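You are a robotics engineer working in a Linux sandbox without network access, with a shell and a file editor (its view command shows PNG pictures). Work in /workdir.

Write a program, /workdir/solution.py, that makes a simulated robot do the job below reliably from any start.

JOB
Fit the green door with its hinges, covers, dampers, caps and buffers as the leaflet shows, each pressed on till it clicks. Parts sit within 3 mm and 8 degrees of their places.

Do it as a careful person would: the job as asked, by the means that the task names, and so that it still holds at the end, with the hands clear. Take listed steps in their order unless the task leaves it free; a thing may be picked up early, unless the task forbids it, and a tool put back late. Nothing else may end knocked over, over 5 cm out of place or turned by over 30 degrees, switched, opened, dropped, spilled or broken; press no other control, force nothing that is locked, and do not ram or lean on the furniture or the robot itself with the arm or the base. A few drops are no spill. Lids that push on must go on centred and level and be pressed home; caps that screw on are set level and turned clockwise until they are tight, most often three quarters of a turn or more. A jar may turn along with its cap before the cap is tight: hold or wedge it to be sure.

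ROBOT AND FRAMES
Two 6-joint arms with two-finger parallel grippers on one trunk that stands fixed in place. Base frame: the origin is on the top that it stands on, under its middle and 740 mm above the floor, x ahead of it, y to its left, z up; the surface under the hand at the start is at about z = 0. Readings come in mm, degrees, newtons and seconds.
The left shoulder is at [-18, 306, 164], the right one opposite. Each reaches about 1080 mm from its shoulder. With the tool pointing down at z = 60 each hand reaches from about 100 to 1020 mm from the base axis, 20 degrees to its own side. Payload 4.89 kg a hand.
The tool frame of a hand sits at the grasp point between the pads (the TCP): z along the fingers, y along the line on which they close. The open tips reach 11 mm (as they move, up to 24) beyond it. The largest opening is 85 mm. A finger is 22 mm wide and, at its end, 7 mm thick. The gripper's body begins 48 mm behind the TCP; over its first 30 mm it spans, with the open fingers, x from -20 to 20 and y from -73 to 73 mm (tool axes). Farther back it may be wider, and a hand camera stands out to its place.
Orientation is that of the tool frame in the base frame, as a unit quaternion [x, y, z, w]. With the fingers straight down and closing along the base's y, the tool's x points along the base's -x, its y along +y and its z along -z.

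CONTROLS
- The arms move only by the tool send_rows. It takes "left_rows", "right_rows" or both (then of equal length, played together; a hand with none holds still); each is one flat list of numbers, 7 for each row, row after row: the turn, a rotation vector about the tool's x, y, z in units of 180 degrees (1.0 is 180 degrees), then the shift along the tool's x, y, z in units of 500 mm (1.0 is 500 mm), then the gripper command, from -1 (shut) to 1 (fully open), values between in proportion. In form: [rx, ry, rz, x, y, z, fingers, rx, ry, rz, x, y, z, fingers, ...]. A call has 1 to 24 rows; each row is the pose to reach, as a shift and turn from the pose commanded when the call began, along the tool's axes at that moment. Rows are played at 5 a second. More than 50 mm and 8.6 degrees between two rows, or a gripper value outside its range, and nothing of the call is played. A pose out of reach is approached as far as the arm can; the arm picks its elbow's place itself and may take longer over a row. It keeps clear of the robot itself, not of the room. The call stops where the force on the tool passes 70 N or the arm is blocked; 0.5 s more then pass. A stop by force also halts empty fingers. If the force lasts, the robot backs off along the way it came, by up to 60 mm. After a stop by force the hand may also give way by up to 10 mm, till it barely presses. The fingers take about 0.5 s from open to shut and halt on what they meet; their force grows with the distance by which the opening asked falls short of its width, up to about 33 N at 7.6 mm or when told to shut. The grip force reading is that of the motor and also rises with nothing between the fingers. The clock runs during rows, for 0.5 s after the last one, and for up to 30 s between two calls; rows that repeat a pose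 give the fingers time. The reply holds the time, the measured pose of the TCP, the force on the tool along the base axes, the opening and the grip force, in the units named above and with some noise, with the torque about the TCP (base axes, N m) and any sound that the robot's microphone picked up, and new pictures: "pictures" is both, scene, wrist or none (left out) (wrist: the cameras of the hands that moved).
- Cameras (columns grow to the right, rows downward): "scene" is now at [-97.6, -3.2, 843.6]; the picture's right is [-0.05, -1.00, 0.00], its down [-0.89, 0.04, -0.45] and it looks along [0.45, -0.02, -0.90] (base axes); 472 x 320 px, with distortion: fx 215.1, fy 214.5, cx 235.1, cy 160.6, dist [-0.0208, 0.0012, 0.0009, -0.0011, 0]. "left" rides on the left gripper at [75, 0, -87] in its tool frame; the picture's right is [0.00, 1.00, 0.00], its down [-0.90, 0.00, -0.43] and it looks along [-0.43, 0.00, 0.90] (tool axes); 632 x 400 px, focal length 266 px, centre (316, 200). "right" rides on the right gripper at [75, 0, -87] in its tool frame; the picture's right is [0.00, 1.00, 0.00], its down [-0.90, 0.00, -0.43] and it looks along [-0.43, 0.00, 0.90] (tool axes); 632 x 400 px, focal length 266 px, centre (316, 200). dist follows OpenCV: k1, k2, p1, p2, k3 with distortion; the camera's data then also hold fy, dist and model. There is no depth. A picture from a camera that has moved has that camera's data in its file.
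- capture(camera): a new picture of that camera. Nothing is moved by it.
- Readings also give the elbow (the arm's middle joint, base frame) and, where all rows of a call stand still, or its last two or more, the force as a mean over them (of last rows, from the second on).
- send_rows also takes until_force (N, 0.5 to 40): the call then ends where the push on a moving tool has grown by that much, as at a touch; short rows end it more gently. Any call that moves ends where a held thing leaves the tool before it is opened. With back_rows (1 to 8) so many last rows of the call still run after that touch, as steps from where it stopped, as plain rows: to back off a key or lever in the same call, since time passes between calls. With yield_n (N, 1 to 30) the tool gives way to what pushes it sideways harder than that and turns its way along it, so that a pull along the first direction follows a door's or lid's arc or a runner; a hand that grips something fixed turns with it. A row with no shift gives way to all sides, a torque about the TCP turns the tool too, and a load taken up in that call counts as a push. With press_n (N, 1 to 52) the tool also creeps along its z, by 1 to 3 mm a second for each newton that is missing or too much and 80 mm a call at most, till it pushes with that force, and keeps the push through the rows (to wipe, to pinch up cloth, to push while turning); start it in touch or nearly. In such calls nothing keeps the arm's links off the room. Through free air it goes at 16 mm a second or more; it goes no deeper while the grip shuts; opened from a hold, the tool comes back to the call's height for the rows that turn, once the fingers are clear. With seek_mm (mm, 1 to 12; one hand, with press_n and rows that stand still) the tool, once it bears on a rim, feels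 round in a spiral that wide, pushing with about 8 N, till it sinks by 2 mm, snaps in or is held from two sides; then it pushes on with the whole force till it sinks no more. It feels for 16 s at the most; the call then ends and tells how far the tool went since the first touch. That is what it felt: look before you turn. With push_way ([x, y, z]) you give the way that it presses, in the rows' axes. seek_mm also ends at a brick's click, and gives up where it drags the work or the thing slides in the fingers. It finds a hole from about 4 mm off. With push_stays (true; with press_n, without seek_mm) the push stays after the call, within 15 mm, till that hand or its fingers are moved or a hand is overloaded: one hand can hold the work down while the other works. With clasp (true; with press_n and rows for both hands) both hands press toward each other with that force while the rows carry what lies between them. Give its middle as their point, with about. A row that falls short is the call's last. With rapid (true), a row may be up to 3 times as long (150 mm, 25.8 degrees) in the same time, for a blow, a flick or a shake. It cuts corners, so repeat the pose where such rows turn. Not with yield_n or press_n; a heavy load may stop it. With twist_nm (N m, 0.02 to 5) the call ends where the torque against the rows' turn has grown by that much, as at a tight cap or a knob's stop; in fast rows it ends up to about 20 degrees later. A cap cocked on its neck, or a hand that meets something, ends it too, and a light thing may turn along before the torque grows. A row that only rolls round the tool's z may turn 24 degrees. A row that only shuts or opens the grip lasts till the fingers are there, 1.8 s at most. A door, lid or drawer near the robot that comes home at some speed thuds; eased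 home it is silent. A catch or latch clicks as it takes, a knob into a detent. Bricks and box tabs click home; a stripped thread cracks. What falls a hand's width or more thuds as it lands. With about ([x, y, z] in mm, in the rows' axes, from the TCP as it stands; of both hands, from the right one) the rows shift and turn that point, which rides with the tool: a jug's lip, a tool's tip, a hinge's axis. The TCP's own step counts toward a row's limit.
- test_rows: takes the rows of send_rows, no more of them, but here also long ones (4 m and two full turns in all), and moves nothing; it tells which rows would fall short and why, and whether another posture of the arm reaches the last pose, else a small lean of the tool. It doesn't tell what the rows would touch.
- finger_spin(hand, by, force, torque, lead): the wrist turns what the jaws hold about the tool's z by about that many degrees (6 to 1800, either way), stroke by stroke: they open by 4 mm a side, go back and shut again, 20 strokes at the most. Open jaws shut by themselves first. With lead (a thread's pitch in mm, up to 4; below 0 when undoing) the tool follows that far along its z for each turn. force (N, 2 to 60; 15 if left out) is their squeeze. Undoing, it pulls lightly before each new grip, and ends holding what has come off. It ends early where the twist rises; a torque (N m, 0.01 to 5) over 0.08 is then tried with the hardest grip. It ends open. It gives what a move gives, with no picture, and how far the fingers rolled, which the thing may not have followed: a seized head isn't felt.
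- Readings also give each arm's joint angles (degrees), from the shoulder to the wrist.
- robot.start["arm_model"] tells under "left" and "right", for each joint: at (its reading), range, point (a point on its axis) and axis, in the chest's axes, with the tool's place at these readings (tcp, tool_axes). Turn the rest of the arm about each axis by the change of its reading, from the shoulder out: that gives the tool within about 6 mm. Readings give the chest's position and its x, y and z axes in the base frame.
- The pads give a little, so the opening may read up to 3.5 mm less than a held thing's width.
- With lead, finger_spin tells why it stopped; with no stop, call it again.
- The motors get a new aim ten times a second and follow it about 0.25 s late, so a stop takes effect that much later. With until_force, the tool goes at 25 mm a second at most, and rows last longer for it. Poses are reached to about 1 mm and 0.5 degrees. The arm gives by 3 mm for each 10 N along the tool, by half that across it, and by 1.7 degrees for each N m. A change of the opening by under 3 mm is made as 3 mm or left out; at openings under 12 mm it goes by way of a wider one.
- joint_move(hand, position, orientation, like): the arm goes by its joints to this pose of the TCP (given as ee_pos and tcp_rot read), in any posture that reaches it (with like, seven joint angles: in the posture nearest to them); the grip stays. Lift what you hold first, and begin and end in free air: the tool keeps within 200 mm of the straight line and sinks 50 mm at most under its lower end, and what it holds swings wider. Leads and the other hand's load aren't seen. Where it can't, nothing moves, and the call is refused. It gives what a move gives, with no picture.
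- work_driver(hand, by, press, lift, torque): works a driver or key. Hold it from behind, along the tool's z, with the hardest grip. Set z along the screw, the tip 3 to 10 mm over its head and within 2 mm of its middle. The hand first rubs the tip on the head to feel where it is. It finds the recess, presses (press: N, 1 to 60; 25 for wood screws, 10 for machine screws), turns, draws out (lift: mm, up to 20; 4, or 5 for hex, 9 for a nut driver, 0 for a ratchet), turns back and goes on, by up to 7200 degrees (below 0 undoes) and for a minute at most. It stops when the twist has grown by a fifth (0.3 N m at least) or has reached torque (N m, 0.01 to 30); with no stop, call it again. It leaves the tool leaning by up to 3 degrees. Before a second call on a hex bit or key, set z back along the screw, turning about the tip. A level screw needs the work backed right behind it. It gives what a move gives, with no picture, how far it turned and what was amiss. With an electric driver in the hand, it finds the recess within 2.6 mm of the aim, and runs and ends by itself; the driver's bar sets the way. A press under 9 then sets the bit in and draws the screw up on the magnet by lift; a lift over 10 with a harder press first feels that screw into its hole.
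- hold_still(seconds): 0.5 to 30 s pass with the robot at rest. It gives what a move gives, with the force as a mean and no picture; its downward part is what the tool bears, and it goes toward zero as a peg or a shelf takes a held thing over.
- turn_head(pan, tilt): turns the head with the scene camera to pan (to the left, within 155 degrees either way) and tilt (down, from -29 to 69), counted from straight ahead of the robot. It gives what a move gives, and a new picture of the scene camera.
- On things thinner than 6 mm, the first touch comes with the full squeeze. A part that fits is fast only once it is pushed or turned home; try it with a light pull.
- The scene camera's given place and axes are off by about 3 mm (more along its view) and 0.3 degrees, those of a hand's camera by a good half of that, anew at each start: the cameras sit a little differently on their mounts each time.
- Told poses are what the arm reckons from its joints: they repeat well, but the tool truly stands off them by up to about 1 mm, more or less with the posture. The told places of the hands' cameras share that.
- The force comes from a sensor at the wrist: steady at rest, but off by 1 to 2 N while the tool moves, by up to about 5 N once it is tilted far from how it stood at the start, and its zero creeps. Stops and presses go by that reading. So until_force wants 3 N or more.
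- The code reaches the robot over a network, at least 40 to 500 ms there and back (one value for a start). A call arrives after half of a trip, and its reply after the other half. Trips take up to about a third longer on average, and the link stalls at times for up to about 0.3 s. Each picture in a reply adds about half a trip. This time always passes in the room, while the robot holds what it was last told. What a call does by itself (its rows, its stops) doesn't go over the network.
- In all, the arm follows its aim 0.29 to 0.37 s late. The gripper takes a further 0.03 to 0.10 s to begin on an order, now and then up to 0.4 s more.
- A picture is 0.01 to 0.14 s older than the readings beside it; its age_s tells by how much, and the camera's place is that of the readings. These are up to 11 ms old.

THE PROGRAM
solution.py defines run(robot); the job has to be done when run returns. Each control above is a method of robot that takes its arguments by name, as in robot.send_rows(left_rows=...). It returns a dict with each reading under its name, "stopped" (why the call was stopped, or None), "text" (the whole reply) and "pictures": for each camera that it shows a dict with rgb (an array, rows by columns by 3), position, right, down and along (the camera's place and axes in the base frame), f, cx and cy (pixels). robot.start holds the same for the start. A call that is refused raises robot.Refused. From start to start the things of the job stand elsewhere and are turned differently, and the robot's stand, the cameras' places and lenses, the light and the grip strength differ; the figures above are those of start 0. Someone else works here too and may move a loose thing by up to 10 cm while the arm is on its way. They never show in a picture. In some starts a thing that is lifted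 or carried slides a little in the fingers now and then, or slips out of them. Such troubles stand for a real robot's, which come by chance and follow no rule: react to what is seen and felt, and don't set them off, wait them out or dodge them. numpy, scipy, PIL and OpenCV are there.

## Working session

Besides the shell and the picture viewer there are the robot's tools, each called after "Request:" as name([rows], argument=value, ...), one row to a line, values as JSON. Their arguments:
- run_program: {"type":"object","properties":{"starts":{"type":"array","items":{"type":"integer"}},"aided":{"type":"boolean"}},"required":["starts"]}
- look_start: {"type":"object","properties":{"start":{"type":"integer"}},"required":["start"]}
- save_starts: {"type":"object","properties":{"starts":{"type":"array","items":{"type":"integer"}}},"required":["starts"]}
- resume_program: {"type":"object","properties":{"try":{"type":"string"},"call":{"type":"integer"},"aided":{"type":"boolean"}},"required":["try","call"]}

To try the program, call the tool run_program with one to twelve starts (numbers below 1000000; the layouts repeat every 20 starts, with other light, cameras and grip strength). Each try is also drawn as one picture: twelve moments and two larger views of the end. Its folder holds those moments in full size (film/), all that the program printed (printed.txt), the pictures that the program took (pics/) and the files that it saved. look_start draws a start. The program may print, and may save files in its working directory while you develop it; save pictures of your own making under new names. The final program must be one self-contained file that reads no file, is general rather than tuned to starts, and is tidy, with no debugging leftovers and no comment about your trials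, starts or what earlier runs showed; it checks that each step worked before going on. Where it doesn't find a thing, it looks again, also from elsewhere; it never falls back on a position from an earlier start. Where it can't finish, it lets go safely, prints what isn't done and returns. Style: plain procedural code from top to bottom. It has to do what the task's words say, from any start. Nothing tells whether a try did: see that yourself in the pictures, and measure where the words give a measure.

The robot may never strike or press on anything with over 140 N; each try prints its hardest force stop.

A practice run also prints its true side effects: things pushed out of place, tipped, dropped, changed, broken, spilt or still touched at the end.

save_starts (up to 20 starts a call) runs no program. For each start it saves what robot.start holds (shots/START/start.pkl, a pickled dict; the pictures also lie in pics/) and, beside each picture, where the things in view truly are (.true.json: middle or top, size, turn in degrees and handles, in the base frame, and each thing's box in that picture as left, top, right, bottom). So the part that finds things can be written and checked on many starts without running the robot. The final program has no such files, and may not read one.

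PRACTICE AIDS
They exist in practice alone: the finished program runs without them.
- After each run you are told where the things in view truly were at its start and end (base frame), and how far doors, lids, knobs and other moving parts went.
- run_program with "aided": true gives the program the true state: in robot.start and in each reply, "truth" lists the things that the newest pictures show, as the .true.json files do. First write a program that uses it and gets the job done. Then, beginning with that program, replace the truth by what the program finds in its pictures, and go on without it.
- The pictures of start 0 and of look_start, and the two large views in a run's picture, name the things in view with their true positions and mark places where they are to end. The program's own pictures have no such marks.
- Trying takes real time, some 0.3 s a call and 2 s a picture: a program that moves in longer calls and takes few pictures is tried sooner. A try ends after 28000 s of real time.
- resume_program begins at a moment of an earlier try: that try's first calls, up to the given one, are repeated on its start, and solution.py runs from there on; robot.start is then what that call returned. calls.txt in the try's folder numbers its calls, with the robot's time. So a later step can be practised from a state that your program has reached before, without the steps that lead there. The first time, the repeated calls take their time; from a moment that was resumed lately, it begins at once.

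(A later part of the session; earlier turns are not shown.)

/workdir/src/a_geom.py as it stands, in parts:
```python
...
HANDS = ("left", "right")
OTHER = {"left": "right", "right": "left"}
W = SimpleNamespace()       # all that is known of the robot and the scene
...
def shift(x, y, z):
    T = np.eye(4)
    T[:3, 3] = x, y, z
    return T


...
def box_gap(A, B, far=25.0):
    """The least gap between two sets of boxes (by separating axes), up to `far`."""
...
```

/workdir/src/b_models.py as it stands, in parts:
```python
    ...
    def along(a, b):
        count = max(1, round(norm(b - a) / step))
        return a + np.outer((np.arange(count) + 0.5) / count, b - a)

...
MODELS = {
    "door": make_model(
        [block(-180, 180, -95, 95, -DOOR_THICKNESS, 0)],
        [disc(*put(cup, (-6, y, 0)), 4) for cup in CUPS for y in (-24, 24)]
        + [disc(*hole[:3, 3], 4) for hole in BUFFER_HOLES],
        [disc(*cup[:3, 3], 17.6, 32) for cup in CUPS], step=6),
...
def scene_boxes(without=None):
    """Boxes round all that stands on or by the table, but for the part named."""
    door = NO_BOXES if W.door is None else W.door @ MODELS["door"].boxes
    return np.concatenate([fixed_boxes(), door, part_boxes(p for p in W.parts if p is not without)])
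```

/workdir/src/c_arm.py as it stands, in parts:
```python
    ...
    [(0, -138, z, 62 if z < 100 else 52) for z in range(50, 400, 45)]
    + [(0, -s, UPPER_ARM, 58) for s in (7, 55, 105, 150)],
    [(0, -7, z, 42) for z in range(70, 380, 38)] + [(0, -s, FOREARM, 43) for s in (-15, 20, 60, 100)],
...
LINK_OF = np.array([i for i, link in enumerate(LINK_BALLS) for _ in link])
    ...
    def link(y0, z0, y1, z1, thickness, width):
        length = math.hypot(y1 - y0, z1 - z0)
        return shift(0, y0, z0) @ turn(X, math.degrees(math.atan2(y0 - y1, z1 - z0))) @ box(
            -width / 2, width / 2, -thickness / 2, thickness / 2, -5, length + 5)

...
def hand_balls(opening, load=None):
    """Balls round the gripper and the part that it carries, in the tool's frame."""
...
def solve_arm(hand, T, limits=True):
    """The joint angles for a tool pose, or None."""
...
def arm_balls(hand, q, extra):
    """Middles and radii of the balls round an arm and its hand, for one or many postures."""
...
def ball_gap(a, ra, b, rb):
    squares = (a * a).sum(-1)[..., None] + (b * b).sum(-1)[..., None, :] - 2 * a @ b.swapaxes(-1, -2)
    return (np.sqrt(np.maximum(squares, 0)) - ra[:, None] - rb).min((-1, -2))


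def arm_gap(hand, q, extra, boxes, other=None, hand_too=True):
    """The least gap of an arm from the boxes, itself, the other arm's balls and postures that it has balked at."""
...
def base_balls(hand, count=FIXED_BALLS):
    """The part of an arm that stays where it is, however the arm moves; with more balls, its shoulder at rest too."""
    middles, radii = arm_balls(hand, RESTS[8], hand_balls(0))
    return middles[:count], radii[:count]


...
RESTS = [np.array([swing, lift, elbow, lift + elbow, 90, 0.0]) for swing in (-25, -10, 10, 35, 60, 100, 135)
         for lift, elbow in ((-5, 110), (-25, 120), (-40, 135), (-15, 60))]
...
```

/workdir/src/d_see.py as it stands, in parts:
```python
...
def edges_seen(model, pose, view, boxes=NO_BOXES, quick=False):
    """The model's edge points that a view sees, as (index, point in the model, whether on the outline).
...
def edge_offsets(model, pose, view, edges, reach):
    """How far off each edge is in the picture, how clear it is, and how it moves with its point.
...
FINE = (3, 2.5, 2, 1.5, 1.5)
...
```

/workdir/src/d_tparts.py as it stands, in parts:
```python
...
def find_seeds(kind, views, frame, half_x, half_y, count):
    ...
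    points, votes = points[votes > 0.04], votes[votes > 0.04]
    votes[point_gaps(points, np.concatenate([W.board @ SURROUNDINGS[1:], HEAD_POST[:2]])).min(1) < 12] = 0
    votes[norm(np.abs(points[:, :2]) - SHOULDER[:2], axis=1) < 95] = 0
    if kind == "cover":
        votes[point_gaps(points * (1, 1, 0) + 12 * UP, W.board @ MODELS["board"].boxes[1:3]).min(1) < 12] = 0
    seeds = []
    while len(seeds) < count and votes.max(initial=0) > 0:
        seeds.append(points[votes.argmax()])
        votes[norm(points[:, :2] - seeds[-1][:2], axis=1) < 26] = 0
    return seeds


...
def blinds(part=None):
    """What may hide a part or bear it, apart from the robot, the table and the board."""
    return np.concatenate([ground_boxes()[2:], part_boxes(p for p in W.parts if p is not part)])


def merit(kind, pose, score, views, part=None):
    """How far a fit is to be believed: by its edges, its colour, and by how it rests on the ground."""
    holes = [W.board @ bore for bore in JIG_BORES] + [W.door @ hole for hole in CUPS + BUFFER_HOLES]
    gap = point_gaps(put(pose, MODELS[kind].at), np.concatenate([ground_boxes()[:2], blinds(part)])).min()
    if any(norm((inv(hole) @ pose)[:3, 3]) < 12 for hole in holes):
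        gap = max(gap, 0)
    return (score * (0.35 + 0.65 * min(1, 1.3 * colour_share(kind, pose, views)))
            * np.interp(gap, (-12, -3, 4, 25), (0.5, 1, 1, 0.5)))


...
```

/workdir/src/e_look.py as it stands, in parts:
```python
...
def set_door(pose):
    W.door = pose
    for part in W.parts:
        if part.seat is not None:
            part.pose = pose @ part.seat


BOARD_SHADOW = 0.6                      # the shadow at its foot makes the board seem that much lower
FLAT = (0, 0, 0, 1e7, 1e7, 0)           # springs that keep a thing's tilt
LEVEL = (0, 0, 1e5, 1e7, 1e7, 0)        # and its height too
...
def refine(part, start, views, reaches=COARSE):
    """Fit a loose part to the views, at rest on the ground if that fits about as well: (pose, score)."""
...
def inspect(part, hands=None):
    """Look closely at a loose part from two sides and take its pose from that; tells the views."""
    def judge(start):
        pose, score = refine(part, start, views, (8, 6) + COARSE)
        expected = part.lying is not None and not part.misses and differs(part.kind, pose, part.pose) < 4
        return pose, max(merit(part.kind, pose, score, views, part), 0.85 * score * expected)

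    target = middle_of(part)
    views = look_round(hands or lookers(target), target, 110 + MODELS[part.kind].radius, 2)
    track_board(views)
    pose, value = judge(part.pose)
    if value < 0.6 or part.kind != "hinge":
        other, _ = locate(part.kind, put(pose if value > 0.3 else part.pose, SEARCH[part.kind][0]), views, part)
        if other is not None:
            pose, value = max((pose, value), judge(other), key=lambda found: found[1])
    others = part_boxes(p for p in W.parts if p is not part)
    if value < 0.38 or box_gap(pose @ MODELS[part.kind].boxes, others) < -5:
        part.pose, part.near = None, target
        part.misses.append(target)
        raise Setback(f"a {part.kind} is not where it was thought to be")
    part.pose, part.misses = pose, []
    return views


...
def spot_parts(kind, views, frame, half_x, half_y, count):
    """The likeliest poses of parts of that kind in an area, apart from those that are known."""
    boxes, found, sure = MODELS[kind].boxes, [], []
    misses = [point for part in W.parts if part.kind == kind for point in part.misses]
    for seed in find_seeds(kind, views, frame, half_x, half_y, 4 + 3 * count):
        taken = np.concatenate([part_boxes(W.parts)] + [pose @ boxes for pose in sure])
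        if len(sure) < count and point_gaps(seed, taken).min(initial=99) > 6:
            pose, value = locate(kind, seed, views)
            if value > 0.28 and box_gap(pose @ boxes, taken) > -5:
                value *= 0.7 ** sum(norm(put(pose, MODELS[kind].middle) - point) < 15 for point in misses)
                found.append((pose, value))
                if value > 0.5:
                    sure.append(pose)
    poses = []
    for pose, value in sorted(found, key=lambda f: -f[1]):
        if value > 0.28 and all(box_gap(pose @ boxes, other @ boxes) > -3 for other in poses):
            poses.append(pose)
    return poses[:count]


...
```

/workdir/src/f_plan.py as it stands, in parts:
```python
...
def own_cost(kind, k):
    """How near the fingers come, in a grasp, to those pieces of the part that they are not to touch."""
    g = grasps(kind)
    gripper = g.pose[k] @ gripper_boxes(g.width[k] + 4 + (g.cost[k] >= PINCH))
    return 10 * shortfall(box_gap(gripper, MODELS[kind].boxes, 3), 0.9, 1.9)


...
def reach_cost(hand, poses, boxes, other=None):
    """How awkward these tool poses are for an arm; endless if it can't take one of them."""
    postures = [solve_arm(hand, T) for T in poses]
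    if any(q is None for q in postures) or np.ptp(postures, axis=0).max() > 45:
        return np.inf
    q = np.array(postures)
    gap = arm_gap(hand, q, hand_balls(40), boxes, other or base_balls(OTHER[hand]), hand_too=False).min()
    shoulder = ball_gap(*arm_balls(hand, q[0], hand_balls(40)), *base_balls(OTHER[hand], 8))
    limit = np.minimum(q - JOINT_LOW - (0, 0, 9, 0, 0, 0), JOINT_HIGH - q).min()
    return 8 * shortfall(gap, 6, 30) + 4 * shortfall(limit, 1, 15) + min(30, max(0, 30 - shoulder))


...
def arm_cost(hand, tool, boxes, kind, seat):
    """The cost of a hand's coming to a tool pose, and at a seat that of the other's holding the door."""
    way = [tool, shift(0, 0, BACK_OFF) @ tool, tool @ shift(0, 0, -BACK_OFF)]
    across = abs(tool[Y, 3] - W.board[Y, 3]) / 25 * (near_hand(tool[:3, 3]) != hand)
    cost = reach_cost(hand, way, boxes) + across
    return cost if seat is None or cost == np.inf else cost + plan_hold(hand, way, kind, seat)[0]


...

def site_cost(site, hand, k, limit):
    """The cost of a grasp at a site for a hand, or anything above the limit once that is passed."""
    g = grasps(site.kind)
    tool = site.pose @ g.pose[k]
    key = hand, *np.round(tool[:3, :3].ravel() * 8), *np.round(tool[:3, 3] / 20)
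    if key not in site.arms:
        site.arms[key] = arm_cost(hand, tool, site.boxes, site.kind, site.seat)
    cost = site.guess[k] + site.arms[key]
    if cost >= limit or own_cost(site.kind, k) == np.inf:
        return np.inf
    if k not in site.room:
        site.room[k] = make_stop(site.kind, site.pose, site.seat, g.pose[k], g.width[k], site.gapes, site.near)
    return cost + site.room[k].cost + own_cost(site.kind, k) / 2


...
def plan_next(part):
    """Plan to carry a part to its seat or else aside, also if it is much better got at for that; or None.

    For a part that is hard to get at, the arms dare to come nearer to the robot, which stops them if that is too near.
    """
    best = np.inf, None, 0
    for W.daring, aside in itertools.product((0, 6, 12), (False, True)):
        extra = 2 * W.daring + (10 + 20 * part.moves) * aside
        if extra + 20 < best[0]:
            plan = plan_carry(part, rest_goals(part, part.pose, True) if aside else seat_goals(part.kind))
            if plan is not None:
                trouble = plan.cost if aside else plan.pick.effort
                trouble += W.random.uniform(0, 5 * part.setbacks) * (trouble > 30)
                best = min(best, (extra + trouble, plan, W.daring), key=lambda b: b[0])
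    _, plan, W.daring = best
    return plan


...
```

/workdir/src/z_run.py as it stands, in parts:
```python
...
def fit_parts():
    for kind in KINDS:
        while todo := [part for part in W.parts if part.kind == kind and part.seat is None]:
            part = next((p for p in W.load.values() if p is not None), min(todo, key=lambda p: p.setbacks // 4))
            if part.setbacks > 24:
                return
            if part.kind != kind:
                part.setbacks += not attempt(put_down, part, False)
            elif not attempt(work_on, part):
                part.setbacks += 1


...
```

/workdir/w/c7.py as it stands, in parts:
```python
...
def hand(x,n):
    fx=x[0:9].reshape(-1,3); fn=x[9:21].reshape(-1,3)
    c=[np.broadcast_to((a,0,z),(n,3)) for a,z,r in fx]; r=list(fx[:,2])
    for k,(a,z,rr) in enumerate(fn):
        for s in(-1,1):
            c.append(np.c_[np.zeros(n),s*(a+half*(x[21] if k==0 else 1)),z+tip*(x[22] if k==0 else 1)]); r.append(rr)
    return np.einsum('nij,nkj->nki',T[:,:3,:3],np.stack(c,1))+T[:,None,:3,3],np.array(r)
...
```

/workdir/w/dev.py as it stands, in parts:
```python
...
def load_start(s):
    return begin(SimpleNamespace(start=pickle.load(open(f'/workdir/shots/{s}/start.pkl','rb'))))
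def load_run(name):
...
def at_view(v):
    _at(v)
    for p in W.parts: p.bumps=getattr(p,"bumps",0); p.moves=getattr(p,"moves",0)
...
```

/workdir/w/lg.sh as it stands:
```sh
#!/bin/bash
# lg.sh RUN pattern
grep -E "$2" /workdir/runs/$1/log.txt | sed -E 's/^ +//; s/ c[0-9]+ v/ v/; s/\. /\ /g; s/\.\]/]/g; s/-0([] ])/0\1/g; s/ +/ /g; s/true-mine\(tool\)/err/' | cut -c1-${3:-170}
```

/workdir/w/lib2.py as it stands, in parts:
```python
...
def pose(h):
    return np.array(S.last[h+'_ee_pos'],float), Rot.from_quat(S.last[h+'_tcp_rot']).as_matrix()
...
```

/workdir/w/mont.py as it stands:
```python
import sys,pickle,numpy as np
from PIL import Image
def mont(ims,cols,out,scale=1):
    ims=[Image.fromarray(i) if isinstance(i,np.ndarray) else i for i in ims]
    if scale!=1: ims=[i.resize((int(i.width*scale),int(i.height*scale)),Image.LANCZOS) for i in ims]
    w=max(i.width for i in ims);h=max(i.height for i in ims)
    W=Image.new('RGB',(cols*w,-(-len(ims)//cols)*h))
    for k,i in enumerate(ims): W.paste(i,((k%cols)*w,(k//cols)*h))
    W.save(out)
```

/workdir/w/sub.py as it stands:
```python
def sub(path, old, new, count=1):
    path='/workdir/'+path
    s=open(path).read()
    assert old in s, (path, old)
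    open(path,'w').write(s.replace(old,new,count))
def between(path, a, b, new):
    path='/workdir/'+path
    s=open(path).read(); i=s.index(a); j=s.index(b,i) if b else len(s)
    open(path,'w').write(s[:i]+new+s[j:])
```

```bash
cd /workdir; w/lg.sh 023_start41 "== cover|plan_carry cover|Setback|come_down . short [1-9][0-9]" 150 | head -70; echo; w/lg.sh 023_start42 "== hinge|plan_carry hinge|Setback|come_down . short [1-9][0-9]" 150 | head -90 | tail -60
```

```text
[195 v33] come_down l short 13.0
== cover c136 t219 setbacks 0
[225 v37] plan_carry cover to seat c86 l w23/27 t15 at [ 0 -21 24] room 20 e64 -> l w23/35 t0 at [ 0 -21 24] room 0 e1 [238 188] cpu 4
[225 v37] plan_carry cover ASIDE c60 r w23/43 t25 at [ 0 -9 23] room 5 e12 -> r w23/35 t30 at [ 0 -9 23] room 12 e32 [228 37] cpu 1
[225 v37] plan_carry cover to seat c65 l w69/85 t15 at [-6 0 15] room 1 e52 -> l w69/81 t0 at [-6 0 15] room 0 e2 [238 188] cpu 3
[225 v37] plan_carry cover ASIDE c61 r w23/43 t25 at [ 0 -9 23] room 5 e12 -> r w23/35 t30 at [ 0 -9 23] room 12 e32 [256 33] cpu 1
[225 v37] plan_carry cover to seat c62 l w69/85 t15 at [-6 0 15] room 1 e49 -> l w69/81 t0 at [-6 0 15] room 0 e2 [238 188] cpu 2
[225 v37] plan_carry cover ASIDE c60 r w23/43 t25 at [ 0 -9 23] room 5 e12 -> r w23/35 t30 at [ 0 -9 23] room 12 e32 [228 37] cpu 1
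[263 v40] come_down l short 29.2
Setback: the fingers met something on the way to the cover.
== cover c152 t264 setbacks 1
[274 v42] plan_carry cover to seat c79 l w69/85 t29 at [-2 0 16] room 3 e59 -> l w69/81 t15 at [-2 0 16] room 0 e4 [238 188] cpu 3
[274 v42] plan_carry cover ASIDE c63 r w23/43 t25 at [ 0 -6 23] room 8 e17 -> r w23/35 t30 at [ 0 -6 23] room 11 e29 [244 49] cpu 1
[274 v42] plan_carry cover to seat c63 l w69/85 t15 at [-3 0 15] room 3 e55 -> l w69/81 t0 at [-3 0 15] room 0 e2 [238 188] cpu 3
[274 v42] plan_carry cover ASIDE c62 r w23/43 t25 at [ 0 -6 23] room 8 e17 -> r w23/35 t30 at [ 0 -6 23] room 11 e30 [228 37] cpu 1
[274 v42] plan_carry cover to seat c60 l w69/85 t15 at [-3 0 15] room 3 e51 -> l w69/81 t0 at [-3 0 15] room 0 e2 [238 188] cpu 3
[274 v42] plan_carry cover ASIDE c64 r w23/43 t25 at [ 0 -6 23] room 8 e18 -> r w23/35 t30 at [ 0 -6 23] room 11 e30 [244 49] cpu 1
Setback: the right arm can't get out of the way.
== cover c163 t300 setbacks 2
[312 v46] plan_carry cover to seat c103 l w23/27 t15 at [ 0 -36 22] room 28 e75 -> l w23/35 t0 at [ 0 -36 22] room 0 e0 [238 188] cpu 3
[312 v46] plan_carry cover ASIDE c64 r w23/35 t25 at [ 0 -9 23] room 7 e16 -> r w23/35 t30 at [ 0 -9 23] room 12 e32 [244 49] cpu 1
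[312 v46] plan_carry cover to seat c65 l w69/85 t15 at [0 0 16] room 1 e52 -> l w69/81 t0 at [0 0 16] room 0 e2 [238 188] cpu 3
[312 v46] plan_carry cover ASIDE c65 r w23/43 t25 at [ 0 -6 23] room 7 e19 -> r w23/35 t30 at [ 0 -6 23] room 11 e30 [244 49] cpu 1
[312 v46] plan_carry cover to seat c63 l w69/85 t15 at [0 0 16] room 1 e50 -> l w69/81 t0 at [0 0 16] room 0 e2 [238 188] cpu 3
[312 v46] plan_carry cover ASIDE c64 r w23/35 t25 at [ 0 -9 23] room 7 e16 -> r w23/35 t30 at [ 0 -9 23] room 12 e32 [256 33] cpu 1
[346 v49] come_down l short 29.7
Setback: the fingers met something on the way to the cover.
== cover c179 t347 setbacks 3
[357 v51] plan_carry cover to seat c72 l w69/85 t10 at [ 2 0 16] room 0 e52 -> l w69/81 t15 at [ 2 0 16] room 0 e4 [238 188] cpu 1
[357 v51] plan_carry cover ASIDE c72 l w23/43 t12 at [ 0 0 24] room 1 e46 -> l w23/35 t15 at [ 0 0 24] room 0 e10 [256 33] cpu 1
[357 v51] plan_carry cover to seat c69 l w69/85 t10 at [ 2 0 16] room 0 e49 -> l w69/81 t15 at [ 2 0 16] room 0 e4 [238 188] cpu 1
[357 v51] plan_carry cover ASIDE c72 l w23/43 t12 at [ 0 6 24] room 1 e49 -> l w23/35 t0 at [ 0 6 24] room 0 e7 [256 33] cpu 1
[357 v51] plan_carry cover to seat c66 l w69/85 t10 at [ 2 0 16] room 0 e46 -> l w69/81 t15 at [ 2 0 16] room 0 e4 [238 188] cpu 1
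[357 v51] plan_carry cover ASIDE c73 l w23/43 t12 at [ 0 0 24] room 1 e47 -> l w23/35 t15 at [ 0 0 24] room 0 e10 [256 33] cpu 1
[380 v54] come_down l short 27.6
Setback: the fingers met something on the way to the cover.
== cover c193 t381 setbacks 0
[390 v56] plan_carry cover to seat c41 r w69/85 t12 at [-1 0 16] room 0 e18 -> r w69/81 t15 at [-1 0 16] room 0 e7 [376 4] cpu 0
== cover c241 t465 setbacks 4
[470 v65] plan_carry cover to seat c75 l w69/85 t9 at [ 5 0 16] room 0 e54 -> l w69/81 t15 at [ 5 0 16] room 1 e5 [239 188] cpu 1
[470 v65] plan_carry cover ASIDE c74 r w23/35 t24 at [ 0 -9 23] room 13 e25 -> r w23/35 t30 at [ 0 -9 23] room 12 e32 [244 49] cpu 1
[470 v65] plan_carry cover to seat c61 l w69/85 t13 at [-3 0 15] room 0 e52 -> l w69/81 t0 at [-3 0 15] room 0 e2 [239 188] cpu 1
[470 v65] plan_carry cover ASIDE c65 l w69/85 t13 at [-3 0 15] room 0 e50 -> l w69/81 t0 at [-3 0 15] room 0 e8 [256 33] cpu 1
[470 v65] plan_carry cover to seat c56 l w69/85 t13 at [0 0 15] room 2 e51 -> l w69/81 t0 at [0 0 15] room 0 e2 [239 188] cpu 1
[470 v65] plan_carry cover ASIDE c62 l w69/85 t13 at [-3 0 15] room 0 e48 -> l w69/81 t0 at [-3 0 15] room 0 e7 [228 37] cpu 1
[492 v68] come_down l short 29.7
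Setback: the fingers met something on the way to the cover.
== cover c254 t494 setbacks 5
[504 v70] plan_carry cover to seat c75 l w69/85 t10 at [-4 0 16] room 0 e53 -> l w69/81 t15 at [-4 0 16] room 4 e10 [239 188] cpu 0
[504 v70] plan_carry cover ASIDE c74 l w23/43 t12 at [ 0 6 24] room 1 e51 -> l w23/35 t0 at [ 0 6 24] room 0 e7 [244 49] cpu 1
[504 v70] plan_carry cover to seat c61 l w69/85 t12 at [-3 0 15] room 0 e52 -> l w69/81 t0 at [-3 0 15] room 0 e2 [239 188] cpu 1
[504 v70] plan_carry cover ASIDE c65 l w69/85 t12 at [0 0 15] room 2 e54 -> l w69/81 t0 at [0 0 15] room 0 e7 [244 49] cpu 1
[504 v70] plan_carry cover to seat c58 l w69/85 t12 at [-3 0 15] room 0 e49 -> l w69/81 t0 at [-3 0 15] room 0 e2 [239 188] cpu 0
[504 v70] plan_carry cover ASIDE c62 l w69/85 t12 at [-3 0 15] room 0 e49 -> l w69/81 t0 at [-3 0 15] room 0 e7 [244 49] cpu 1
[532 v73] come_down l short 26.2
Setback: the fingers met something on the way to the cover.
== cover c269 t533 setbacks 6
[543 v75] plan_carry cover to seat c90 l w69/85 t25 at [-2 0 16] room 1 e70 -> l w69/81 t15 at [-2 0 16] room 0 e4 [239 188] cpu 0
[543 v75] plan_carry cover ASIDE c76 l w23/43 t11 at [ 0 0 24] room 3 e50 -> l w23/35 t15 at [ 0 0 24] room 0 e10 [256 33] cpu 1
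[543 v75] plan_carry cover to seat c60 l w69/85 t12 at [0 0 15] room 2 e54 -> l w69/81 t0 at [0 0 15] room 0 e2 [239 188] cpu 0
[543 v75] plan_carry cover ASIDE c65 l w69/85 t12 at [-3 0 15] room 0 e52 -> l w69/81 t0 at [-3 0 15] room 0 e7 [228 37] cpu 1
[543 v75] plan_carry cover to seat c59 l w69/85 t12 at [-3 0 15] room 0 e50 -> l w69/81 t0 at [-3 0 15] room 0 e2 [239 188] cpu 0
[543 v75] plan_carry cover ASIDE c65 l w69/85 t12 at [-3 0 15] room 0 e51 -> l w69/81 t0 at [-3 0 15] room 0 e7 [228 37] cpu 1
[567 v78] come_down l short 32.5
Setback: the fingers met something on the way to the cover.
== cover c284 t569 setbacks 7
[582 v80] plan_carry cover to seat c87 l w69/85 t25 at [-5 0 16] room 0 e65 -> l w69/81 t15 at [-5 0 16] room 1 e5 [239 188] cpu 0
[582 v80] plan_carry cover ASIDE c78 r w23/27 t24 at [ 0 -13 23] room 28 e35 -> r w23/35 t30 at [ 0 -13 23] room 7 e24 [244 49] cpu 1
[582 v80] plan_carry cover to seat c66 l w69/85 t12 at [ 3 0 15] room 6 e57 -> l w69/81 t0 at [ 3 0 15] room 0 e2 [239 188] cpu 0
[582 v80] plan_carry cover ASIDE c68 l w69/85 t12 at [-6 0 14] room 2 e52 -> l w69/81 t0 at [-6 0 14] room 0 e8 [228 37] cpu 1

== hinge c118 t241 setbacks 6
[245 v40] plan_carry hinge to seat NONE cpu 0
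[245 v40] plan_carry hinge ASIDE c208 l w20/27 t39 at [43 17 22] room 9 e31 -> l w20/27 t40 at [43 17 22] room 2 e66 [380 88] cpu 5
[245 v40] plan_carry hinge to seat NONE cpu 0
[245 v40] plan_carry hinge ASIDE c166 l w20/40 t33 at [32 12 25] room 3 e27 -> l w20/32 t62 at [32 12 25] room 0 e31 [361 68] cpu 3
[245 v40] plan_carry hinge to seat NONE cpu 0
[245 v40] plan_carry hinge ASIDE c162 l w20/32 t33 at [34 11 25] room 3 e23 -> l w20/27 t62 at [34 11 25] room 2 e34 [351 131] cpu 3
[263 v41] come_down l short 23.3
Setback: the fingers met something on the way to the hinge.
== hinge c126 t264 setbacks 8
[269 v43] plan_carry hinge to seat NONE cpu 0
[269 v43] plan_carry hinge ASIDE c198 l w20/32 t40 at [43 17 23] room 7 e31 -> l w20/32 t40 at [43 17 23] room 0 e63 [320 111] cpu 4
[269 v43] plan_carry hinge to seat NONE cpu 0
[269 v43] plan_carry hinge ASIDE c160 l w20/40 t33 at [31 13 26] room 0 e18 -> l w20/32 t62 at [31 13 26] room 0 e30 [344 130] cpu 3
[269 v43] plan_carry hinge to seat NONE cpu 0
[269 v43] plan_carry hinge ASIDE c165 l w20/32 t33 at [34 11 25] room 3 e27 -> l w20/27 t62 at [34 11 25] room 2 e34 [346 130] cpu 3
[285 v44] come_down l short 22.2
Setback: the fingers met something on the way to the hinge.
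== hinge c134 t286 setbacks 10
[290 v46] plan_carry hinge to seat NONE cpu 0
[290 v46] plan_carry hinge ASIDE c198 l w20/27 t39 at [46 18 23] room 8 e27 -> l w20/32 t39 at [46 18 23] room 0 e64 [317 98] cpu 4
[290 v46] plan_carry hinge to seat NONE cpu 0
[290 v46] plan_carry hinge ASIDE c195 l w20/27 t35 at [45 16 22] room 9 e26 -> l w20/32 t35 at [45 16 22] room 1 e63 [320 113] cpu 4
[290 v46] plan_carry hinge to seat NONE cpu 0
[290 v46] plan_carry hinge ASIDE c166 l w20/32 t33 at [34 11 25] room 3 e28 -> l w20/27 t62 at [34 11 25] room 2 e33 [345 130] cpu 3
[308 v47] come_down l short 25.0
Setback: the fingers met something on the way to the hinge.
== hinge c142 t309 setbacks 12
[315 v49] plan_carry hinge to seat NONE cpu 0
[315 v49] plan_carry hinge ASIDE NONE cpu 7
[315 v49] plan_carry hinge to seat NONE cpu 0
[315 v49] plan_carry hinge ASIDE c191 l w20/32 t35 at [42 15 22] room 8 e23 -> l w20/32 t35 at [42 15 22] room 1 e62 [332 126] cpu 4
[315 v49] plan_carry hinge to seat NONE cpu 0
[315 v49] plan_carry hinge ASIDE c165 l w20/40 t33 at [32 12 25] room 3 e26 -> l w20/32 t62 at [32 12 25] room 0 e31 [349 131] cpu 3
[335 v50] come_down l short 22.6
Setback: the fingers met something on the way to the hinge.
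== hinge c150 t336 setbacks 14
[341 v52] plan_carry hinge to seat NONE cpu 0
[341 v52] plan_carry hinge ASIDE NONE cpu 7
[341 v52] plan_carry hinge to seat NONE cpu 0
[341 v52] plan_carry hinge ASIDE c165 l w20/40 t33 at [31 13 26] room 0 e22 -> l w20/32 t62 at [31 13 26] room 0 e31 [365 69] cpu 3
[341 v52] plan_carry hinge to seat NONE cpu 0
[341 v52] plan_carry hinge ASIDE c183 l w20/32 t33 at [34 11 25] room 3 e45 -> l w20/27 t62 at [34 11 25] room 2 e33 [344 130] cpu 3
[360 v53] come_down l short 20.8
Setback: the fingers met something on the way to the hinge.
== hinge c158 t362 setbacks 16
[366 v55] plan_carry hinge to seat NONE cpu 0
[366 v55] plan_carry hinge ASIDE NONE cpu 7
[366 v55] plan_carry hinge to seat NONE cpu 0
[366 v55] plan_carry hinge ASIDE c173 l w20/32 t33 at [32 12 25] room 3 e33 -> l w20/32 t62 at [32 12 25] room 0 e32 [353 111] cpu 3
[366 v55] plan_carry hinge to seat NONE cpu 0
[366 v55] plan_carry hinge ASIDE c170 l w20/32 t33 at [32 12 25] room 3 e32 -> l w20/32 t62 at [32 12 25] room 0 e31 [344 130] cpu 3
[385 v56] come_down l short 23.8
Setback: the fingers met something on the way to the hinge.
== hinge c166 t386 setbacks 18
[390 v58] plan_carry hinge to seat NONE cpu 0
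[390 v58] plan_carry hinge ASIDE NONE cpu 6
[390 v58] plan_carry hinge to seat NONE cpu 0
[390 v58] plan_carry hinge ASIDE c196 l w20/27 t35 at [39 14 21] room 9 e30 -> l w20/32 t35 at [39 14 21] room 0 e62 [329 124] cpu 4
[390 v58] plan_carry hinge to seat NONE cpu 0
```

```bash
cd /workdir; grep -a -B6 "met something on the way to the hinge" runs/023_start42/log.txt | grep -av plan_carry | cut -c1-260 | head -20; python3 - <<'P'
exec(open('/workdir/w/dev.py').read())
views,log=load_run('023_start42')
for e in log[:12]:
    st=pickle.loads(e[2]); print(e[1],{h:[q.round() for q in st['balked'][h]][-1:] for h in HANDS},len(st['balked']['left']))
P
grep -a "" runs/023_start42/calls.txt | sed -n 120,127p | cut -c1-300
```

```text
  <c101> SHORT left at [ -50.  -25.  152.   95.   96. -155.] gap 3 goal [ -51.  -25.  155.   97.   96. -155.] other [ 35.  -5. 109. 104.  90.  57.]
  [195 c101 v32] come_down l short 25.0
Setback: the fingers met something on the way to the hinge.
--
  <c109> SHORT left at [ -50.  -25.  152.   94.   96. -154.] gap 5 goal [ -51.  -25.  155.   97.   96. -155.] other [ 35.  -5. 109. 104.  90.  57.]
  [216 c109 v35] come_down l short 26.6
Setback: the fingers met something on the way to the hinge.
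--
  <c117> SHORT left at [ -50.  -24.  152.   95.   96. -154.] gap 3 goal [ -51.  -25.  154.   97.   96. -155.] other [ 35.  -5. 109. 104.  90.  57.]
  [240 c117 v38] come_down l short 22.1
Setback: the fingers met something on the way to the hinge.
--
  <c125> SHORT left at [ -50.  -25.  152.   95.   96. -154.] gap 5 goal [ -51.  -25.  154.   97.   96. -155.] other [ 35.  -5. 109. 104.  90.  57.]
  [263 c125 v41] come_down l short 23.3
Setback: the fingers met something on the way to the hinge.
--
  <c133> SHORT left at [ -50.  -25.  152.   94.   96. -154.] gap 5 goal [ -51.  -25.  154.   97.   96. -155.] other [ 35.  -5. 109. 104.  90.  57.]
  [285 c133 v44] come_down l short 22.2
Setback: the fingers met something on the way to the hinge.
--
44 {'left': [], 'right': []} 0
94 {'left': [], 'right': []} 0
102 {'left': [array([ -51.,  -25.,  155.,   97.,   96., -155.])], 'right': []} 1
110 {'left': [array([ -51.,  -25.,  155.,   97.,   96., -155.])], 'right': []} 2
118 {'left': [array([ -51.,  -25.,  154.,   97.,   96., -155.])], 'right': []} 3
126 {'left': [array([ -51.,  -25.,  154.,   97.,   96., -155.])], 'right': []} 4
134 {'left': [array([ -51.,  -25.,  154.,   97.,   96., -155.])], 'right': []} 5
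142 {'left': [array([ -51.,  -25.,  155.,   97.,   96., -155.])], 'right': []} 6
150 {'left': [array([ -51.,  -25.,  154.,   97.,   96., -155.])], 'right': []} 7
158 {'left': [array([ -51.,  -25.,  154.,   97.,   96., -155.])], 'right': []} 8
166 {'left': [array([ -51.,  -25.,  154.,   97.,   96., -155.])], 'right': []} 9
187 {'left': [array([ -51.,  -25.,  154.,   97.,   96., -155.])], 'right': []} 9
120 242.9 s capture
121 245.2 s send_rows
122 245.3 s capture
123 260.7 s send_rows
124 260.8 s capture
125 262.9 s send_rows
126 264.2 s send_rows
127 266.4 s send_rows
```

```bash
cd /workdir; cp -r src w/src_023; cat > /tmp/e1.py <<'P'
exec(open('/workdir/w/sub.py').read())
sub('src/d_tparts.py','''        votes[norm(points[:, :2] - seeds[-1][:2], axis=1) < 26] = 0
''','''        votes[norm(points[:, :2] - seeds[-1][:2], axis=1) < (34 if kind == "cover" else 26)] = 0
''')
sub('src/d_tparts.py','''def merit(kind, pose, score, views, part=None):
    """How far a fit is to be believed: by its edges, its colour, and by how it rests on the ground."""
''','''def ends_shown(pose, views, boxes):
    """How well the views show the short edges of a cover, which a mere dark strip does not have."""
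    model, matches = MODELS["cover"], [0.5] * 4
    for view in views:
        edges = edges_seen(model, pose, view, boxes)
        ends = np.abs(model.along[edges[0], X]) > 0.7
        if ends.any():
            offset, clear, _, _ = edge_offsets(model, pose, view, [each[ends] for each in edges], 1.5)
            matches += list(clear * np.exp(-0.5 * (offset / 0.7) ** 2))
    return np.mean(matches)


def merit(kind, pose, score, views, part=None):
    """How far a fit is to be believed: by its edges, its colour, and by how it rests on the ground."""
    if kind == "cover":
        score *= np.interp(ends_shown(pose, views, blinds(part)), (0.2, 0.45), (0.55, 1))
''')
sub('src/e_look.py','''    if value < 0.38 or box_gap(pose @ MODELS[part.kind].boxes, others) < -5:
''','''    in_doubt = part.lying is None and part.setbacks % 5 == 4
    if value < (0.53 if in_doubt else 0.38) or box_gap(pose @ MODELS[part.kind].boxes, others) < -5:
''')
sub('src/e_look.py','''    part.pose, part.misses = pose, []
    return views
''','''    part.pose = pose
    if value > 0.53 or part.lying is not None:
        part.misses = []
    return views
''')
sub('src/e_look.py','4 + 3 * count','6 + 5 * count')
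sub('src/e_look.py','''                if value > 0.5:
''','''                if value > 0.55:
''')
sub('src/f_plan.py','''    cost = reach_cost(hand, way, boxes) + across
''','''    cost = reach_cost(hand, way, boxes) + across + 5 * len(W.balked[hand])
''')
sub('src/f_plan.py','''def site_cost(site, hand, k, limit):''','''def out_of_reach(hand, tool):
    """Whether an arm has no posture for a tool pose, or only one like those that it has balked at."""
    q = solve_arm(hand, tool)
    return q is None or any((np.abs(q - balked) < (4, 4, 4, 9, 9, 30)).all() for balked in W.balked[hand])


def site_cost(site, hand, k, limit):''')
sub('src/f_plan.py','''    if cost >= limit or own_cost(site.kind, k) == np.inf:
''','''    if cost >= limit or own_cost(site.kind, k) == np.inf or out_of_reach(hand, tool):
''')
sub('src/f_plan.py','''    best = np.inf, None, 0
    for W.daring, aside in itertools.product((0, 6, 12), (False, True)):
        extra = 2 * W.daring + (10 + 20 * part.moves) * aside
''','''    best, balks = (np.inf, None, 0), sum(map(len, W.balked.values()))
    if balks > 3 and part.setbacks % 5 == 3:
        return None
    for W.daring, aside in itertools.product((0, 6, 12), (False, True)):
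        extra = 2 * W.daring * (1 + balks) + (10 + 20 * part.moves) * aside
''')
sub('src/f_plan.py','''    For a part that is hard to get at, the arms dare to come nearer to the robot, which stops them if that is too near.
''','''    For a part that is hard to get at, the arms dare to come nearer to the robot, which stops them if that is too near.
    Once that has happened often, the part is now and then left to be pushed instead.
''')
sub('src/g_act.py','the fingers met something on the way to the','the fingers were stopped on the way to the')
sub('src/z_run.py','part.setbacks > 24','part.setbacks > 36')
P
python3 /tmp/e1.py; cat > /tmp/q7.py <<'P'
exec(open('/workdir/w/dev.py').read())
def show(plan):
    if plan is None: return 'NONE'
    s=plan.pick; q=solve_arm(s.hand,s.pose@s.grasp)
    return f"{'aside' if plan.place.seat is None else 'seat'} c{plan.cost:.0f} e{s.effort:.0f} dar{W.daring} {s.hand[0]}->{plan.place.hand[0]} w{s.width:.0f} q{q.round()} gap {arm_gap(s.hand,q,hand_balls(40),scene_boxes()[:1],base_balls(OTHER[s.hand],8),False)-W.daring:.0f}"
for name,kind,near in (('023_start42','hinge',(211,445)),('023_start41','cover',(160,-274)),('023_start37','hinge',(192,261))):
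    if name[-2:] not in sys.argv: continue
    views,log=load_run(name)
    for e in log:
        st=pickle.loads(e[2]); vars(W).update(st)
        ps=[p for p in W.parts if p.kind==kind and p.pose is not None and norm(p.pose[:2,3]-near)<60 and p.setbacks>0]
        if ps: break
    p=ps[0]; W.balked={h:[] for h in HANDS}; p.setbacks=0; p.bumps=0
    for i in range(6):
        t=time.time(); plan=plan_next(p); print(name,i,p.setbacks,show(plan),round(time.time()-t),flush=True)
        p.setbacks+=1
        if plan is not None:
            s=plan.pick; W.balked[s.hand].append(solve_arm(s.hand,s.pose@s.grasp@shift(0,0,-8))); p.setbacks+=plan.place.seat is None; p.bumps+=1
P
export OMP_NUM_THREADS=1; (python3 /tmp/q7.py 42 > /tmp/a.txt 2>&1 &); python3 /tmp/q7.py 41 37; sleep 20; cat /tmp/a.txt; w/lg.sh 023_start42 "== hinge|plan_carry hinge|Setback|shove|lay" 150 | sed -n 88,104p
```

```text
023_start41 0 0 seat c59 e53 dar0 l->l w69 q[  76.   40.   88.  131.  104. -136.] gap -38 13
023_start41 1 1 seat c70 e59 dar0 l->l w69 q[ 76.  40.  88. 131. 104.  44.] gap -38 9
023_start41 2 2 seat c94 e62 dar0 l->l w69 q[ 73.  42.  80. 114.  94.  42.] gap -33 8
023_start41 3 3 aside c55 e10 dar0 r->r w23 q[ 38. -16. 154. 119. 108. -14.] gap 41 9
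023_start41 4 5 seat c105 e68 dar0 l->l w69 q[  73.   42.   80.  114.   94. -138.] gap -15 9
023_start41 5 6 aside c69 e19 dar0 r->r w23 q[ 38. -17. 154. 119. 108. 165.] gap 56 5
023_start37 0 0 seat c58 e48 dar0 r->r w16 q[  79.   40.   91.  138.  120. -163.] gap -71 11
023_start37 1 1 seat c72 e55 dar0 r->r w16 q[  77.   43.   78.  114.  115. -157.] gap -51 7
023_start37 2 2 seat c72 e18 dar6 l->l w16 q[ 72.   4. 157. 141. 140. 148.] gap 34 6
023_start37 3 3 seat c86 e59 dar0 r->r w16 q[ 79.  40.  91. 139. 120.  17.] gap -71 4
023_start37 4 4 seat c99 e66 dar0 r->r w16 q[ 77.  43.  78. 114. 115.  23.] gap -50 4
023_start37 5 5 seat c114 e73 dar0 r->r w16 q[ 80.  40. 102. 166. 124.  10.] gap -42 4
023_start42 0 0 aside c156 e19 dar6 l->l w20 q[ -51.  -25.  156.   99.   96. -155.] gap -4 17
023_start42 1 2 aside c212 e29 dar0 l->l w20 q[  0. -12. 154. 112. 118.  77.] gap 3 18
023_start42 2 4 aside c240 e59 dar0 r->r w20 q[ 61.  50.  78. 142.  53.  -4.] gap 2 22
023_start42 3 6 aside c216 e35 dar0 l->l w20 q[   0.  -12.  154.  112.  118. -103.] gap 3 18
023_start42 4 8 NONE 0
023_start42 5 9 aside c218 e37 dar6 l->l w20 q[ -14.  -15.  153.  109.  110. -115.] gap 3 21
```

```bash
cd /workdir; cat > /tmp/q8.py <<'P'
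exec(open('/workdir/w/dev.py').read())
import re
load_start(0); W.balked={h:[] for h in HANDS}; W.daring=0
def best_rest(hand,q):
    m,r=arm_balls(hand,q,hand_balls(40)); M,R=arm_balls(OTHER[hand],np.array(RESTS),hand_balls(0))
    g=ball_gap(M,R,m,r); return round(g.max()),RESTS[g.argmax()][:3]
def selfgap(hand,q):
    m,r=arm_balls(hand,q,hand_balls(40)); link=np.r_[LINK_OF,np.full(12,5)]
    out=[]
    for near,far in ((link<=1,link>=3),(link==2,link==5)):
        d=norm(m[near][:,None]-m[far],axis=2)-r[near][:,None]-r[far]; i,j=np.unravel_index(d.argmin(),d.shape)
        out.append((round(d.min()),int(np.flatnonzero(near)[i]),int(np.flatnonzero(far)[j])))
    return min(out)
seen=set()
for f in sorted(glob.glob('runs/02[0123]_*/log.txt')):
    for l in open(f,errors='ignore'):
        m=re.search(r'SHORT (\w+) at \[(.*?)\] gap (\S+) goal \[(.*?)\] other \[(.*?)\]',l)
        if m:
            h=m[1]; q,g,o=(np.array(m[i].split(),float) for i in (2,4,5))
            k=(f,tuple((q/4).round()))
            if k in seen: continue
            seen.add(k)
            og=ball_gap(*arm_balls(h,q,hand_balls(40)),*arm_balls(OTHER[h],o,hand_balls(40)))
            print(f[5:16],h[0],q.astype(int),'self',selfgap(h,q),'other',round(og),o[:3].astype(int),'goalbest',best_rest(h,g)[0],'goalself',selfgap(h,g)[0])
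for h,q in (('left',[76,40,88,131,104,-136]),('left',[73,42,80,114,94,42]),('right',[79,40,91,138,120,-163]),('right',[77,43,78,114,115,-157]),('right',[61,50,78,142,53,-4])): print(h,q,best_rest(h,np.array(q,float)))
P
python3 /tmp/q8.py
```

```text
021_start30 l [ 73   2 103 111  85 -28] self (80, 30, 42) other 34 [ 36  20 111] goalbest 171 goalself 76
021_start30 l [ 53  29  87 115  92 -41] self (79, 29, 42) other 33 [ 72  22 110] goalbest 264 goalself 80
021_start30 r [ 72  22 110 115 115  37] self (83, 30, 43) other 33 [53 29 87] goalbest 195 goalself 83
022_start27 l [ 64   1 105  85 117 -80] self (59, 28, 42) other 41 [36 26 88] goalbest 485 goalself 97
023_start37 l [ 59   1 106  96  90 -17] self (76, 30, 42) other 24 [45 33 88] goalbest 168 goalself 64
023_start37 l [ 22 -33 153 102  98 -23] self (3, 5, 42) other 115 [45 30 86] goalbest 537 goalself -9
023_start39 l [ 69  -9 122 104 121  81] self (74, 28, 44) other 37 [49 41 65] goalbest 319 goalself 43
023_start41 l [  75   38   85  125  102 -136] self (88, 30, 44) other 16 [135 -25 120] goalbest 6 goalself 87
023_start41 l [ 76  38  85 124 103  44] self (93, 30, 43) other 12 [135  -5 110] goalbest 7 goalself 93
023_start41 l [ 73  40  77 110  94  42] self (97, 30, 43) other 16 [100 -40 135] goalbest 7 goalself 97
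023_start41 l [ 71  42  73 104  91  41] self (98, 30, 43) other 21 [135 -25 120] goalbest 9 goalself 98
023_start41 l [  72   41   76  109   94 -138] self (92, 30, 44) other 19 [100 -25 120] goalbest 11 goalself 92
023_start41 l [  76   37   86  125  103 -136] self (88, 30, 44) other 18 [135  -5 110] goalbest 11 goalself 88
023_start41 l [  80   37   93  141  113 -135] self (83, 30, 44) other 13 [135  -5 110] goalbest 7 goalself 83
023_start41 l [ 80  37  93 142 114  45] self (85, 28, 49) other 13 [135  -5 110] goalbest 11 goalself 83
023_start42 l [ -50  -25  152   95   96 -155] self (7, 1, 48) other 256 [ 35  -5 109] goalbest 475 goalself -5
023_start42 l [ -50  -25  152   94   96 -154] self (4, 1, 48) other 256 [ 35  -5 109] goalbest 475 goalself -5
023_start45 l [ 65  -2 124 114 135 102] self (47, 28, 44) other 47 [47 40 66] goalbest 310 goalself 44
023_start56 l [ 67  -7 125 106 122 -16] self (46, 29, 42) other 39 [51 42 68] goalbest 549 goalself 105
023_start56 l [ 64  -2 124 114 132  99] self (52, 28, 44) other 44 [47 40 65] goalbest 311 goalself 44
left [76, 40, 88, 131, 104, -136] (4, array([ 35.,  -5., 110.]))
left [73, 42, 80, 114, 94, 42] (4, array([ 35.,  -5., 110.]))
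right [79, 40, 91, 138, 120, -163] (24, array([ 60., -15.,  60.]))
right [77, 43, 78, 114, 115, -157] (14, array([ 35., -15.,  60.]))
right [61, 50, 78, 142, 53, -4] (3, array([-25.,  -5., 110.]))
```

```bash
cd /workdir; cat >> /tmp/q8.py <<'P'
print()
for h,q,o in (('left',[73,2,103,111,85,-28],None),): pass
for f in sorted(glob.glob('runs/02[0123]_*/log.txt')):
    for l in open(f,errors='ignore'):
        m=re.search(r'SHORT (\w+) at \[(.*?)\] gap (\S+) goal \[(.*?)\] other \[(.*?)\]',l)
        if m and 'start4' not in f[:16] or m and 'start45' in f:
            h=m[1]; q,g,o=(np.array(m[i].split(),float) for i in (2,4,5))
            a,ra=arm_balls(h,q,hand_balls(40)); b,rb=arm_balls(OTHER[h],o,hand_balls(40)); link=np.r_[LINK_OF,np.full(12,5)]
            d=norm(a[:,None]-b,axis=2)-ra[:,None]-rb; i,j=np.unravel_index(d.argmin(),d.shape)
            print(f[5:16],round(d.min()),'mine',i,link[i],'other',j,link[j],'goal gap',round(ball_gap(*arm_balls(h,g,hand_balls(40)),b,rb)))
P
python3 /tmp/q8.py | sed -n '/^$/,$p'
```

```text
021_start30 34 mine 35 4 other 17 1 goal gap 33
021_start30 33 mine 31 3 other 24 2 goal gap 26
021_start30 33 mine 24 2 other 31 3 goal gap 33
021_start30 33 mine 24 2 other 31 3 goal gap 33
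021_start30 33 mine 24 2 other 31 3 goal gap 222
021_start30 33 mine 24 2 other 31 3 goal gap 233
021_start30 33 mine 24 2 other 31 3 goal gap 245
021_start30 33 mine 24 2 other 31 3 goal gap 245
021_start30 33 mine 24 2 other 31 3 goal gap 140
021_start30 33 mine 24 2 other 31 3 goal gap 245
022_start27 41 mine 35 4 other 17 1 goal gap 256
023_start37 24 mine 35 4 other 17 1 goal gap 28
023_start37 115 mine 34 3 other 42 5 goal gap 121
023_start39 37 mine 35 4 other 17 1 goal gap 42
023_start45 47 mine 52 5 other 50 5 goal gap 43
023_start56 39 mine 35 4 other 17 1 goal gap 68
023_start56 44 mine 48 5 other 48 5 goal gap 39
```

```bash
cd /workdir; cat > /tmp/e2.py <<'P'
exec(open('/workdir/w/sub.py').read())
sub('src/c_arm.py','for s in (7, 55, 105, 150)]','for s in (7, 55, 105, 150, 190)]')
sub('src/f_plan.py','''    shoulder = ball_gap(*arm_balls(hand, q[0], hand_balls(40)), *base_balls(OTHER[hand], 8))
''','''    balls = arm_balls(hand, q[0], hand_balls(40))
    shoulder = ball_gap(*balls, *base_balls(OTHER[hand], 8))
    if shoulder < 20 and ball_gap(*balls, *arm_balls(OTHER[hand], RESTS, hand_balls(0))).max() < 26:
        return np.inf
''')
P
python3 /tmp/e2.py; python3 /tmp/q8.py | sed -n '/^$/,$p' | uniq; export OMP_NUM_THREADS=1; (python3 /tmp/q7.py 42 > /tmp/a.txt 2>&1 &); python3 /tmp/q7.py 41 37; sleep 25; cat /tmp/a.txt
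```

```text
021_start30 4 mine 36 4 other 18 1 goal gap 33
021_start30 33 mine 32 3 other 25 2 goal gap 26
021_start30 33 mine 25 2 other 32 3 goal gap 33
021_start30 33 mine 25 2 other 32 3 goal gap 216
021_start30 33 mine 25 2 other 32 3 goal gap 233
021_start30 33 mine 25 2 other 32 3 goal gap 245
021_start30 33 mine 25 2 other 32 3 goal gap 140
021_start30 33 mine 25 2 other 32 3 goal gap 245
022_start27 24 mine 36 4 other 18 1 goal gap 252
023_start37 24 mine 36 4 other 17 1 goal gap 28
023_start37 115 mine 35 3 other 43 5 goal gap 121
023_start39 4 mine 36 4 other 18 1 goal gap 42
023_start45 28 mine 36 4 other 18 1 goal gap 43
023_start56 14 mine 36 4 other 18 1 goal gap 68
023_start56 28 mine 36 4 other 18 1 goal gap 39
023_start41 0 0 seat c74 e46 dar0 l->l w23 q[ 73.  37.  94. 146.  92. -50.] gap -27 14
023_start41 1 1 aside c57 e11 dar0 r->r w23 q[ 38. -17. 154. 119. 108. -15.] gap 38 13
023_start41 2 3 aside c72 e23 dar0 r->r w23 q[ 38. -17. 154. 119. 108. 165.] gap 56 13
023_start41 3 5 seat c100 e66 dar0 l->l w23 q[ 74.  35.  93. 133. 104. -48.] gap -11 5
023_start41 4 6 seat c141 e101 dar0 l->l w23 q[ 70.  32. 102. 149.  91. -53.] gap 3 7
023_start41 5 7 aside c108 e80 dar0 l->l w23 q[ 76.  40.  86. 129. 104. -45.] gap -43 7
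023_start37 0 0 seat c62 e47 dar0 r->r w16 q[  79.   39.   94.  140.  120. -162.] gap -63 12
023_start37 1 1 seat c79 e53 dar0 r->r w16 q[  78.   41.   83.  116.  114. -157.] gap -57 7
023_start37 2 2 seat c72 e18 dar6 l->l w16 q[ 72.   4. 157. 141. 140. 148.] gap 34 5
023_start37 3 3 seat c91 e56 dar0 r->r w16 q[ 79.  38.  95. 140. 120.  18.] gap -60 4
023_start37 4 4 seat c102 e67 dar0 r->r w16 q[ 80.  40. 102. 166. 124.  10.] gap -42 3
023_start37 5 5 seat c135 e35 dar0 l->r w16 q[ 75.   6. 153. 137. 138. -27.] gap 9 3
023_start42 0 0 aside c156 e19 dar6 l->l w20 q[ -51.  -25.  156.   99.   96. -155.] gap -4 17
023_start42 1 2 aside c212 e29 dar0 l->l w20 q[  0. -12. 154. 112. 118.  77.] gap 3 18
023_start42 2 4 aside c210 e35 dar6 l->l w20 q[ -14.  -15.  153.  109.  110. -115.] gap 2 23
023_start42 3 6 aside c218 e35 dar6 l->l w20 q[  -0.  -12.  154.  112.  118. -103.] gap 2 24
023_start42 4 8 NONE 0
023_start42 5 9 aside c232 e40 dar6 l->l w20 q[ -27.  -14.  152.  104.  104. -124.] gap 2 25
```

```bash
cd /workdir; cat > /tmp/q9.py <<'P'
exec(open('/workdir/w/dev.py').read())
import re
for name in sys.argv[1:]:
    views,log=load_run(name); out=[]
    for l in open(f'runs/{name}/log.txt',errors='ignore'):
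        m=re.search(r'v(\d+)\] inspect cover \w \[(.*?)\]\[(.*?)\]',l)
        if not m: continue
        n=int(m[1]); at_view(views[n]); vs=views[n-1:n+1]
        for v in vs:
            if not hasattr(v,'done'): v.image*=W.gains[v.camera]; v.done=1
        T=shift(*np.array(m[2].split(),float)); T[:3,:3]=Rotation.from_euler('ZYX',np.array(m[3].split(),float),degrees=True).as_matrix()
        p=min((p for p in W.parts if p.kind=='cover' and p.pose is not None),key=lambda p:norm(p.pose[:3,3]-T[:3,3]))
        T,sc=refine(p,T,vs,FINE)
        out.append(f"{ends_shown(T,vs,blinds(p)):.2f}/{merit('cover',T,sc,vs,p):.2f}")
    print(name,*out,flush=True)
P
R=$(ls runs | grep -E '^02[123]_start'); export OMP_NUM_THREADS=1
(python3 /tmp/q9.py $(echo "$R" | awk 'NR%2==1') > /tmp/a.txt 2>&1 &) ; python3 /tmp/q9.py $(echo "$R" | awk 'NR%2==0'); sleep 5; cat /tmp/a.txt
```

```text
021_start26 0.68/0.66 0.59/0.62 0.62/0.54 0.62/0.69
021_start30 0.58/0.63 0.70/0.75 0.81/0.72 0.50/0.63
022_start29 0.70/0.52 0.82/0.73 0.77/0.67 0.64/0.76
022_start33 0.83/0.79 0.73/0.64 0.77/0.74 0.70/0.69
022_start35 0.79/0.72 0.73/0.70
023_start38 0.79/0.77 0.78/0.74 0.60/0.70
023_start40 0.77/0.69 0.56/0.75 0.62/0.54
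023_start42 0.72/0.67 0.75/0.73 0.41/0.63
023_start44 0.69/0.66 0.79/0.71
023_start50 0.83/0.75 0.61/0.71 0.75/0.74 0.59/0.70
023_start56 0.74/0.80 0.79/0.71
021_start24 0.70/0.74 0.66/0.74
021_start28 0.70/0.73 0.70/0.69 0.61/0.63
022_start27 0.66/0.68 0.69/0.70
022_start31 0.80/0.77 0.80/0.74 0.68/0.69 0.58/0.64
022_start34 0.60/0.55 0.83/0.65 0.84/0.69
023_start37 0.69/0.70 0.65/0.68 0.75/0.66 0.61/0.66
023_start39 0.84/0.73 0.70/0.74 0.10/0.26 0.06/0.23 0.07/0.21 0.08/0.21 0.08/0.21 0.06/0.21 0.06/0.21 0.05/0.22 0.69/0.73
023_start41 0.70/0.67 0.77/0.65 0.76/0.77 0.55/0.64 0.71/0.66 0.52/0.63 0.72/0.76 0.79/0.75 0.72/0.68 0.72/0.71 0.76/0.66 0.61/0.69 0.61/0.64 0.83/0.81 0.66/0.66 0.56/0.65 0.60/0.62 0.87/0.83 0.65/0.65 0.53/0.64 0.70/0.66 0.48/0.61 0.67/0.67 0.81/0.80 0.78/0.66
023_start43 0.80/0.75 0.63/0.73
023_start45 0.62/0.70 0.66/0.73
023_start52 0.59/0.59 0.55/0.59 0.60/0.66 0.58/0.73 0.67/0.71
```

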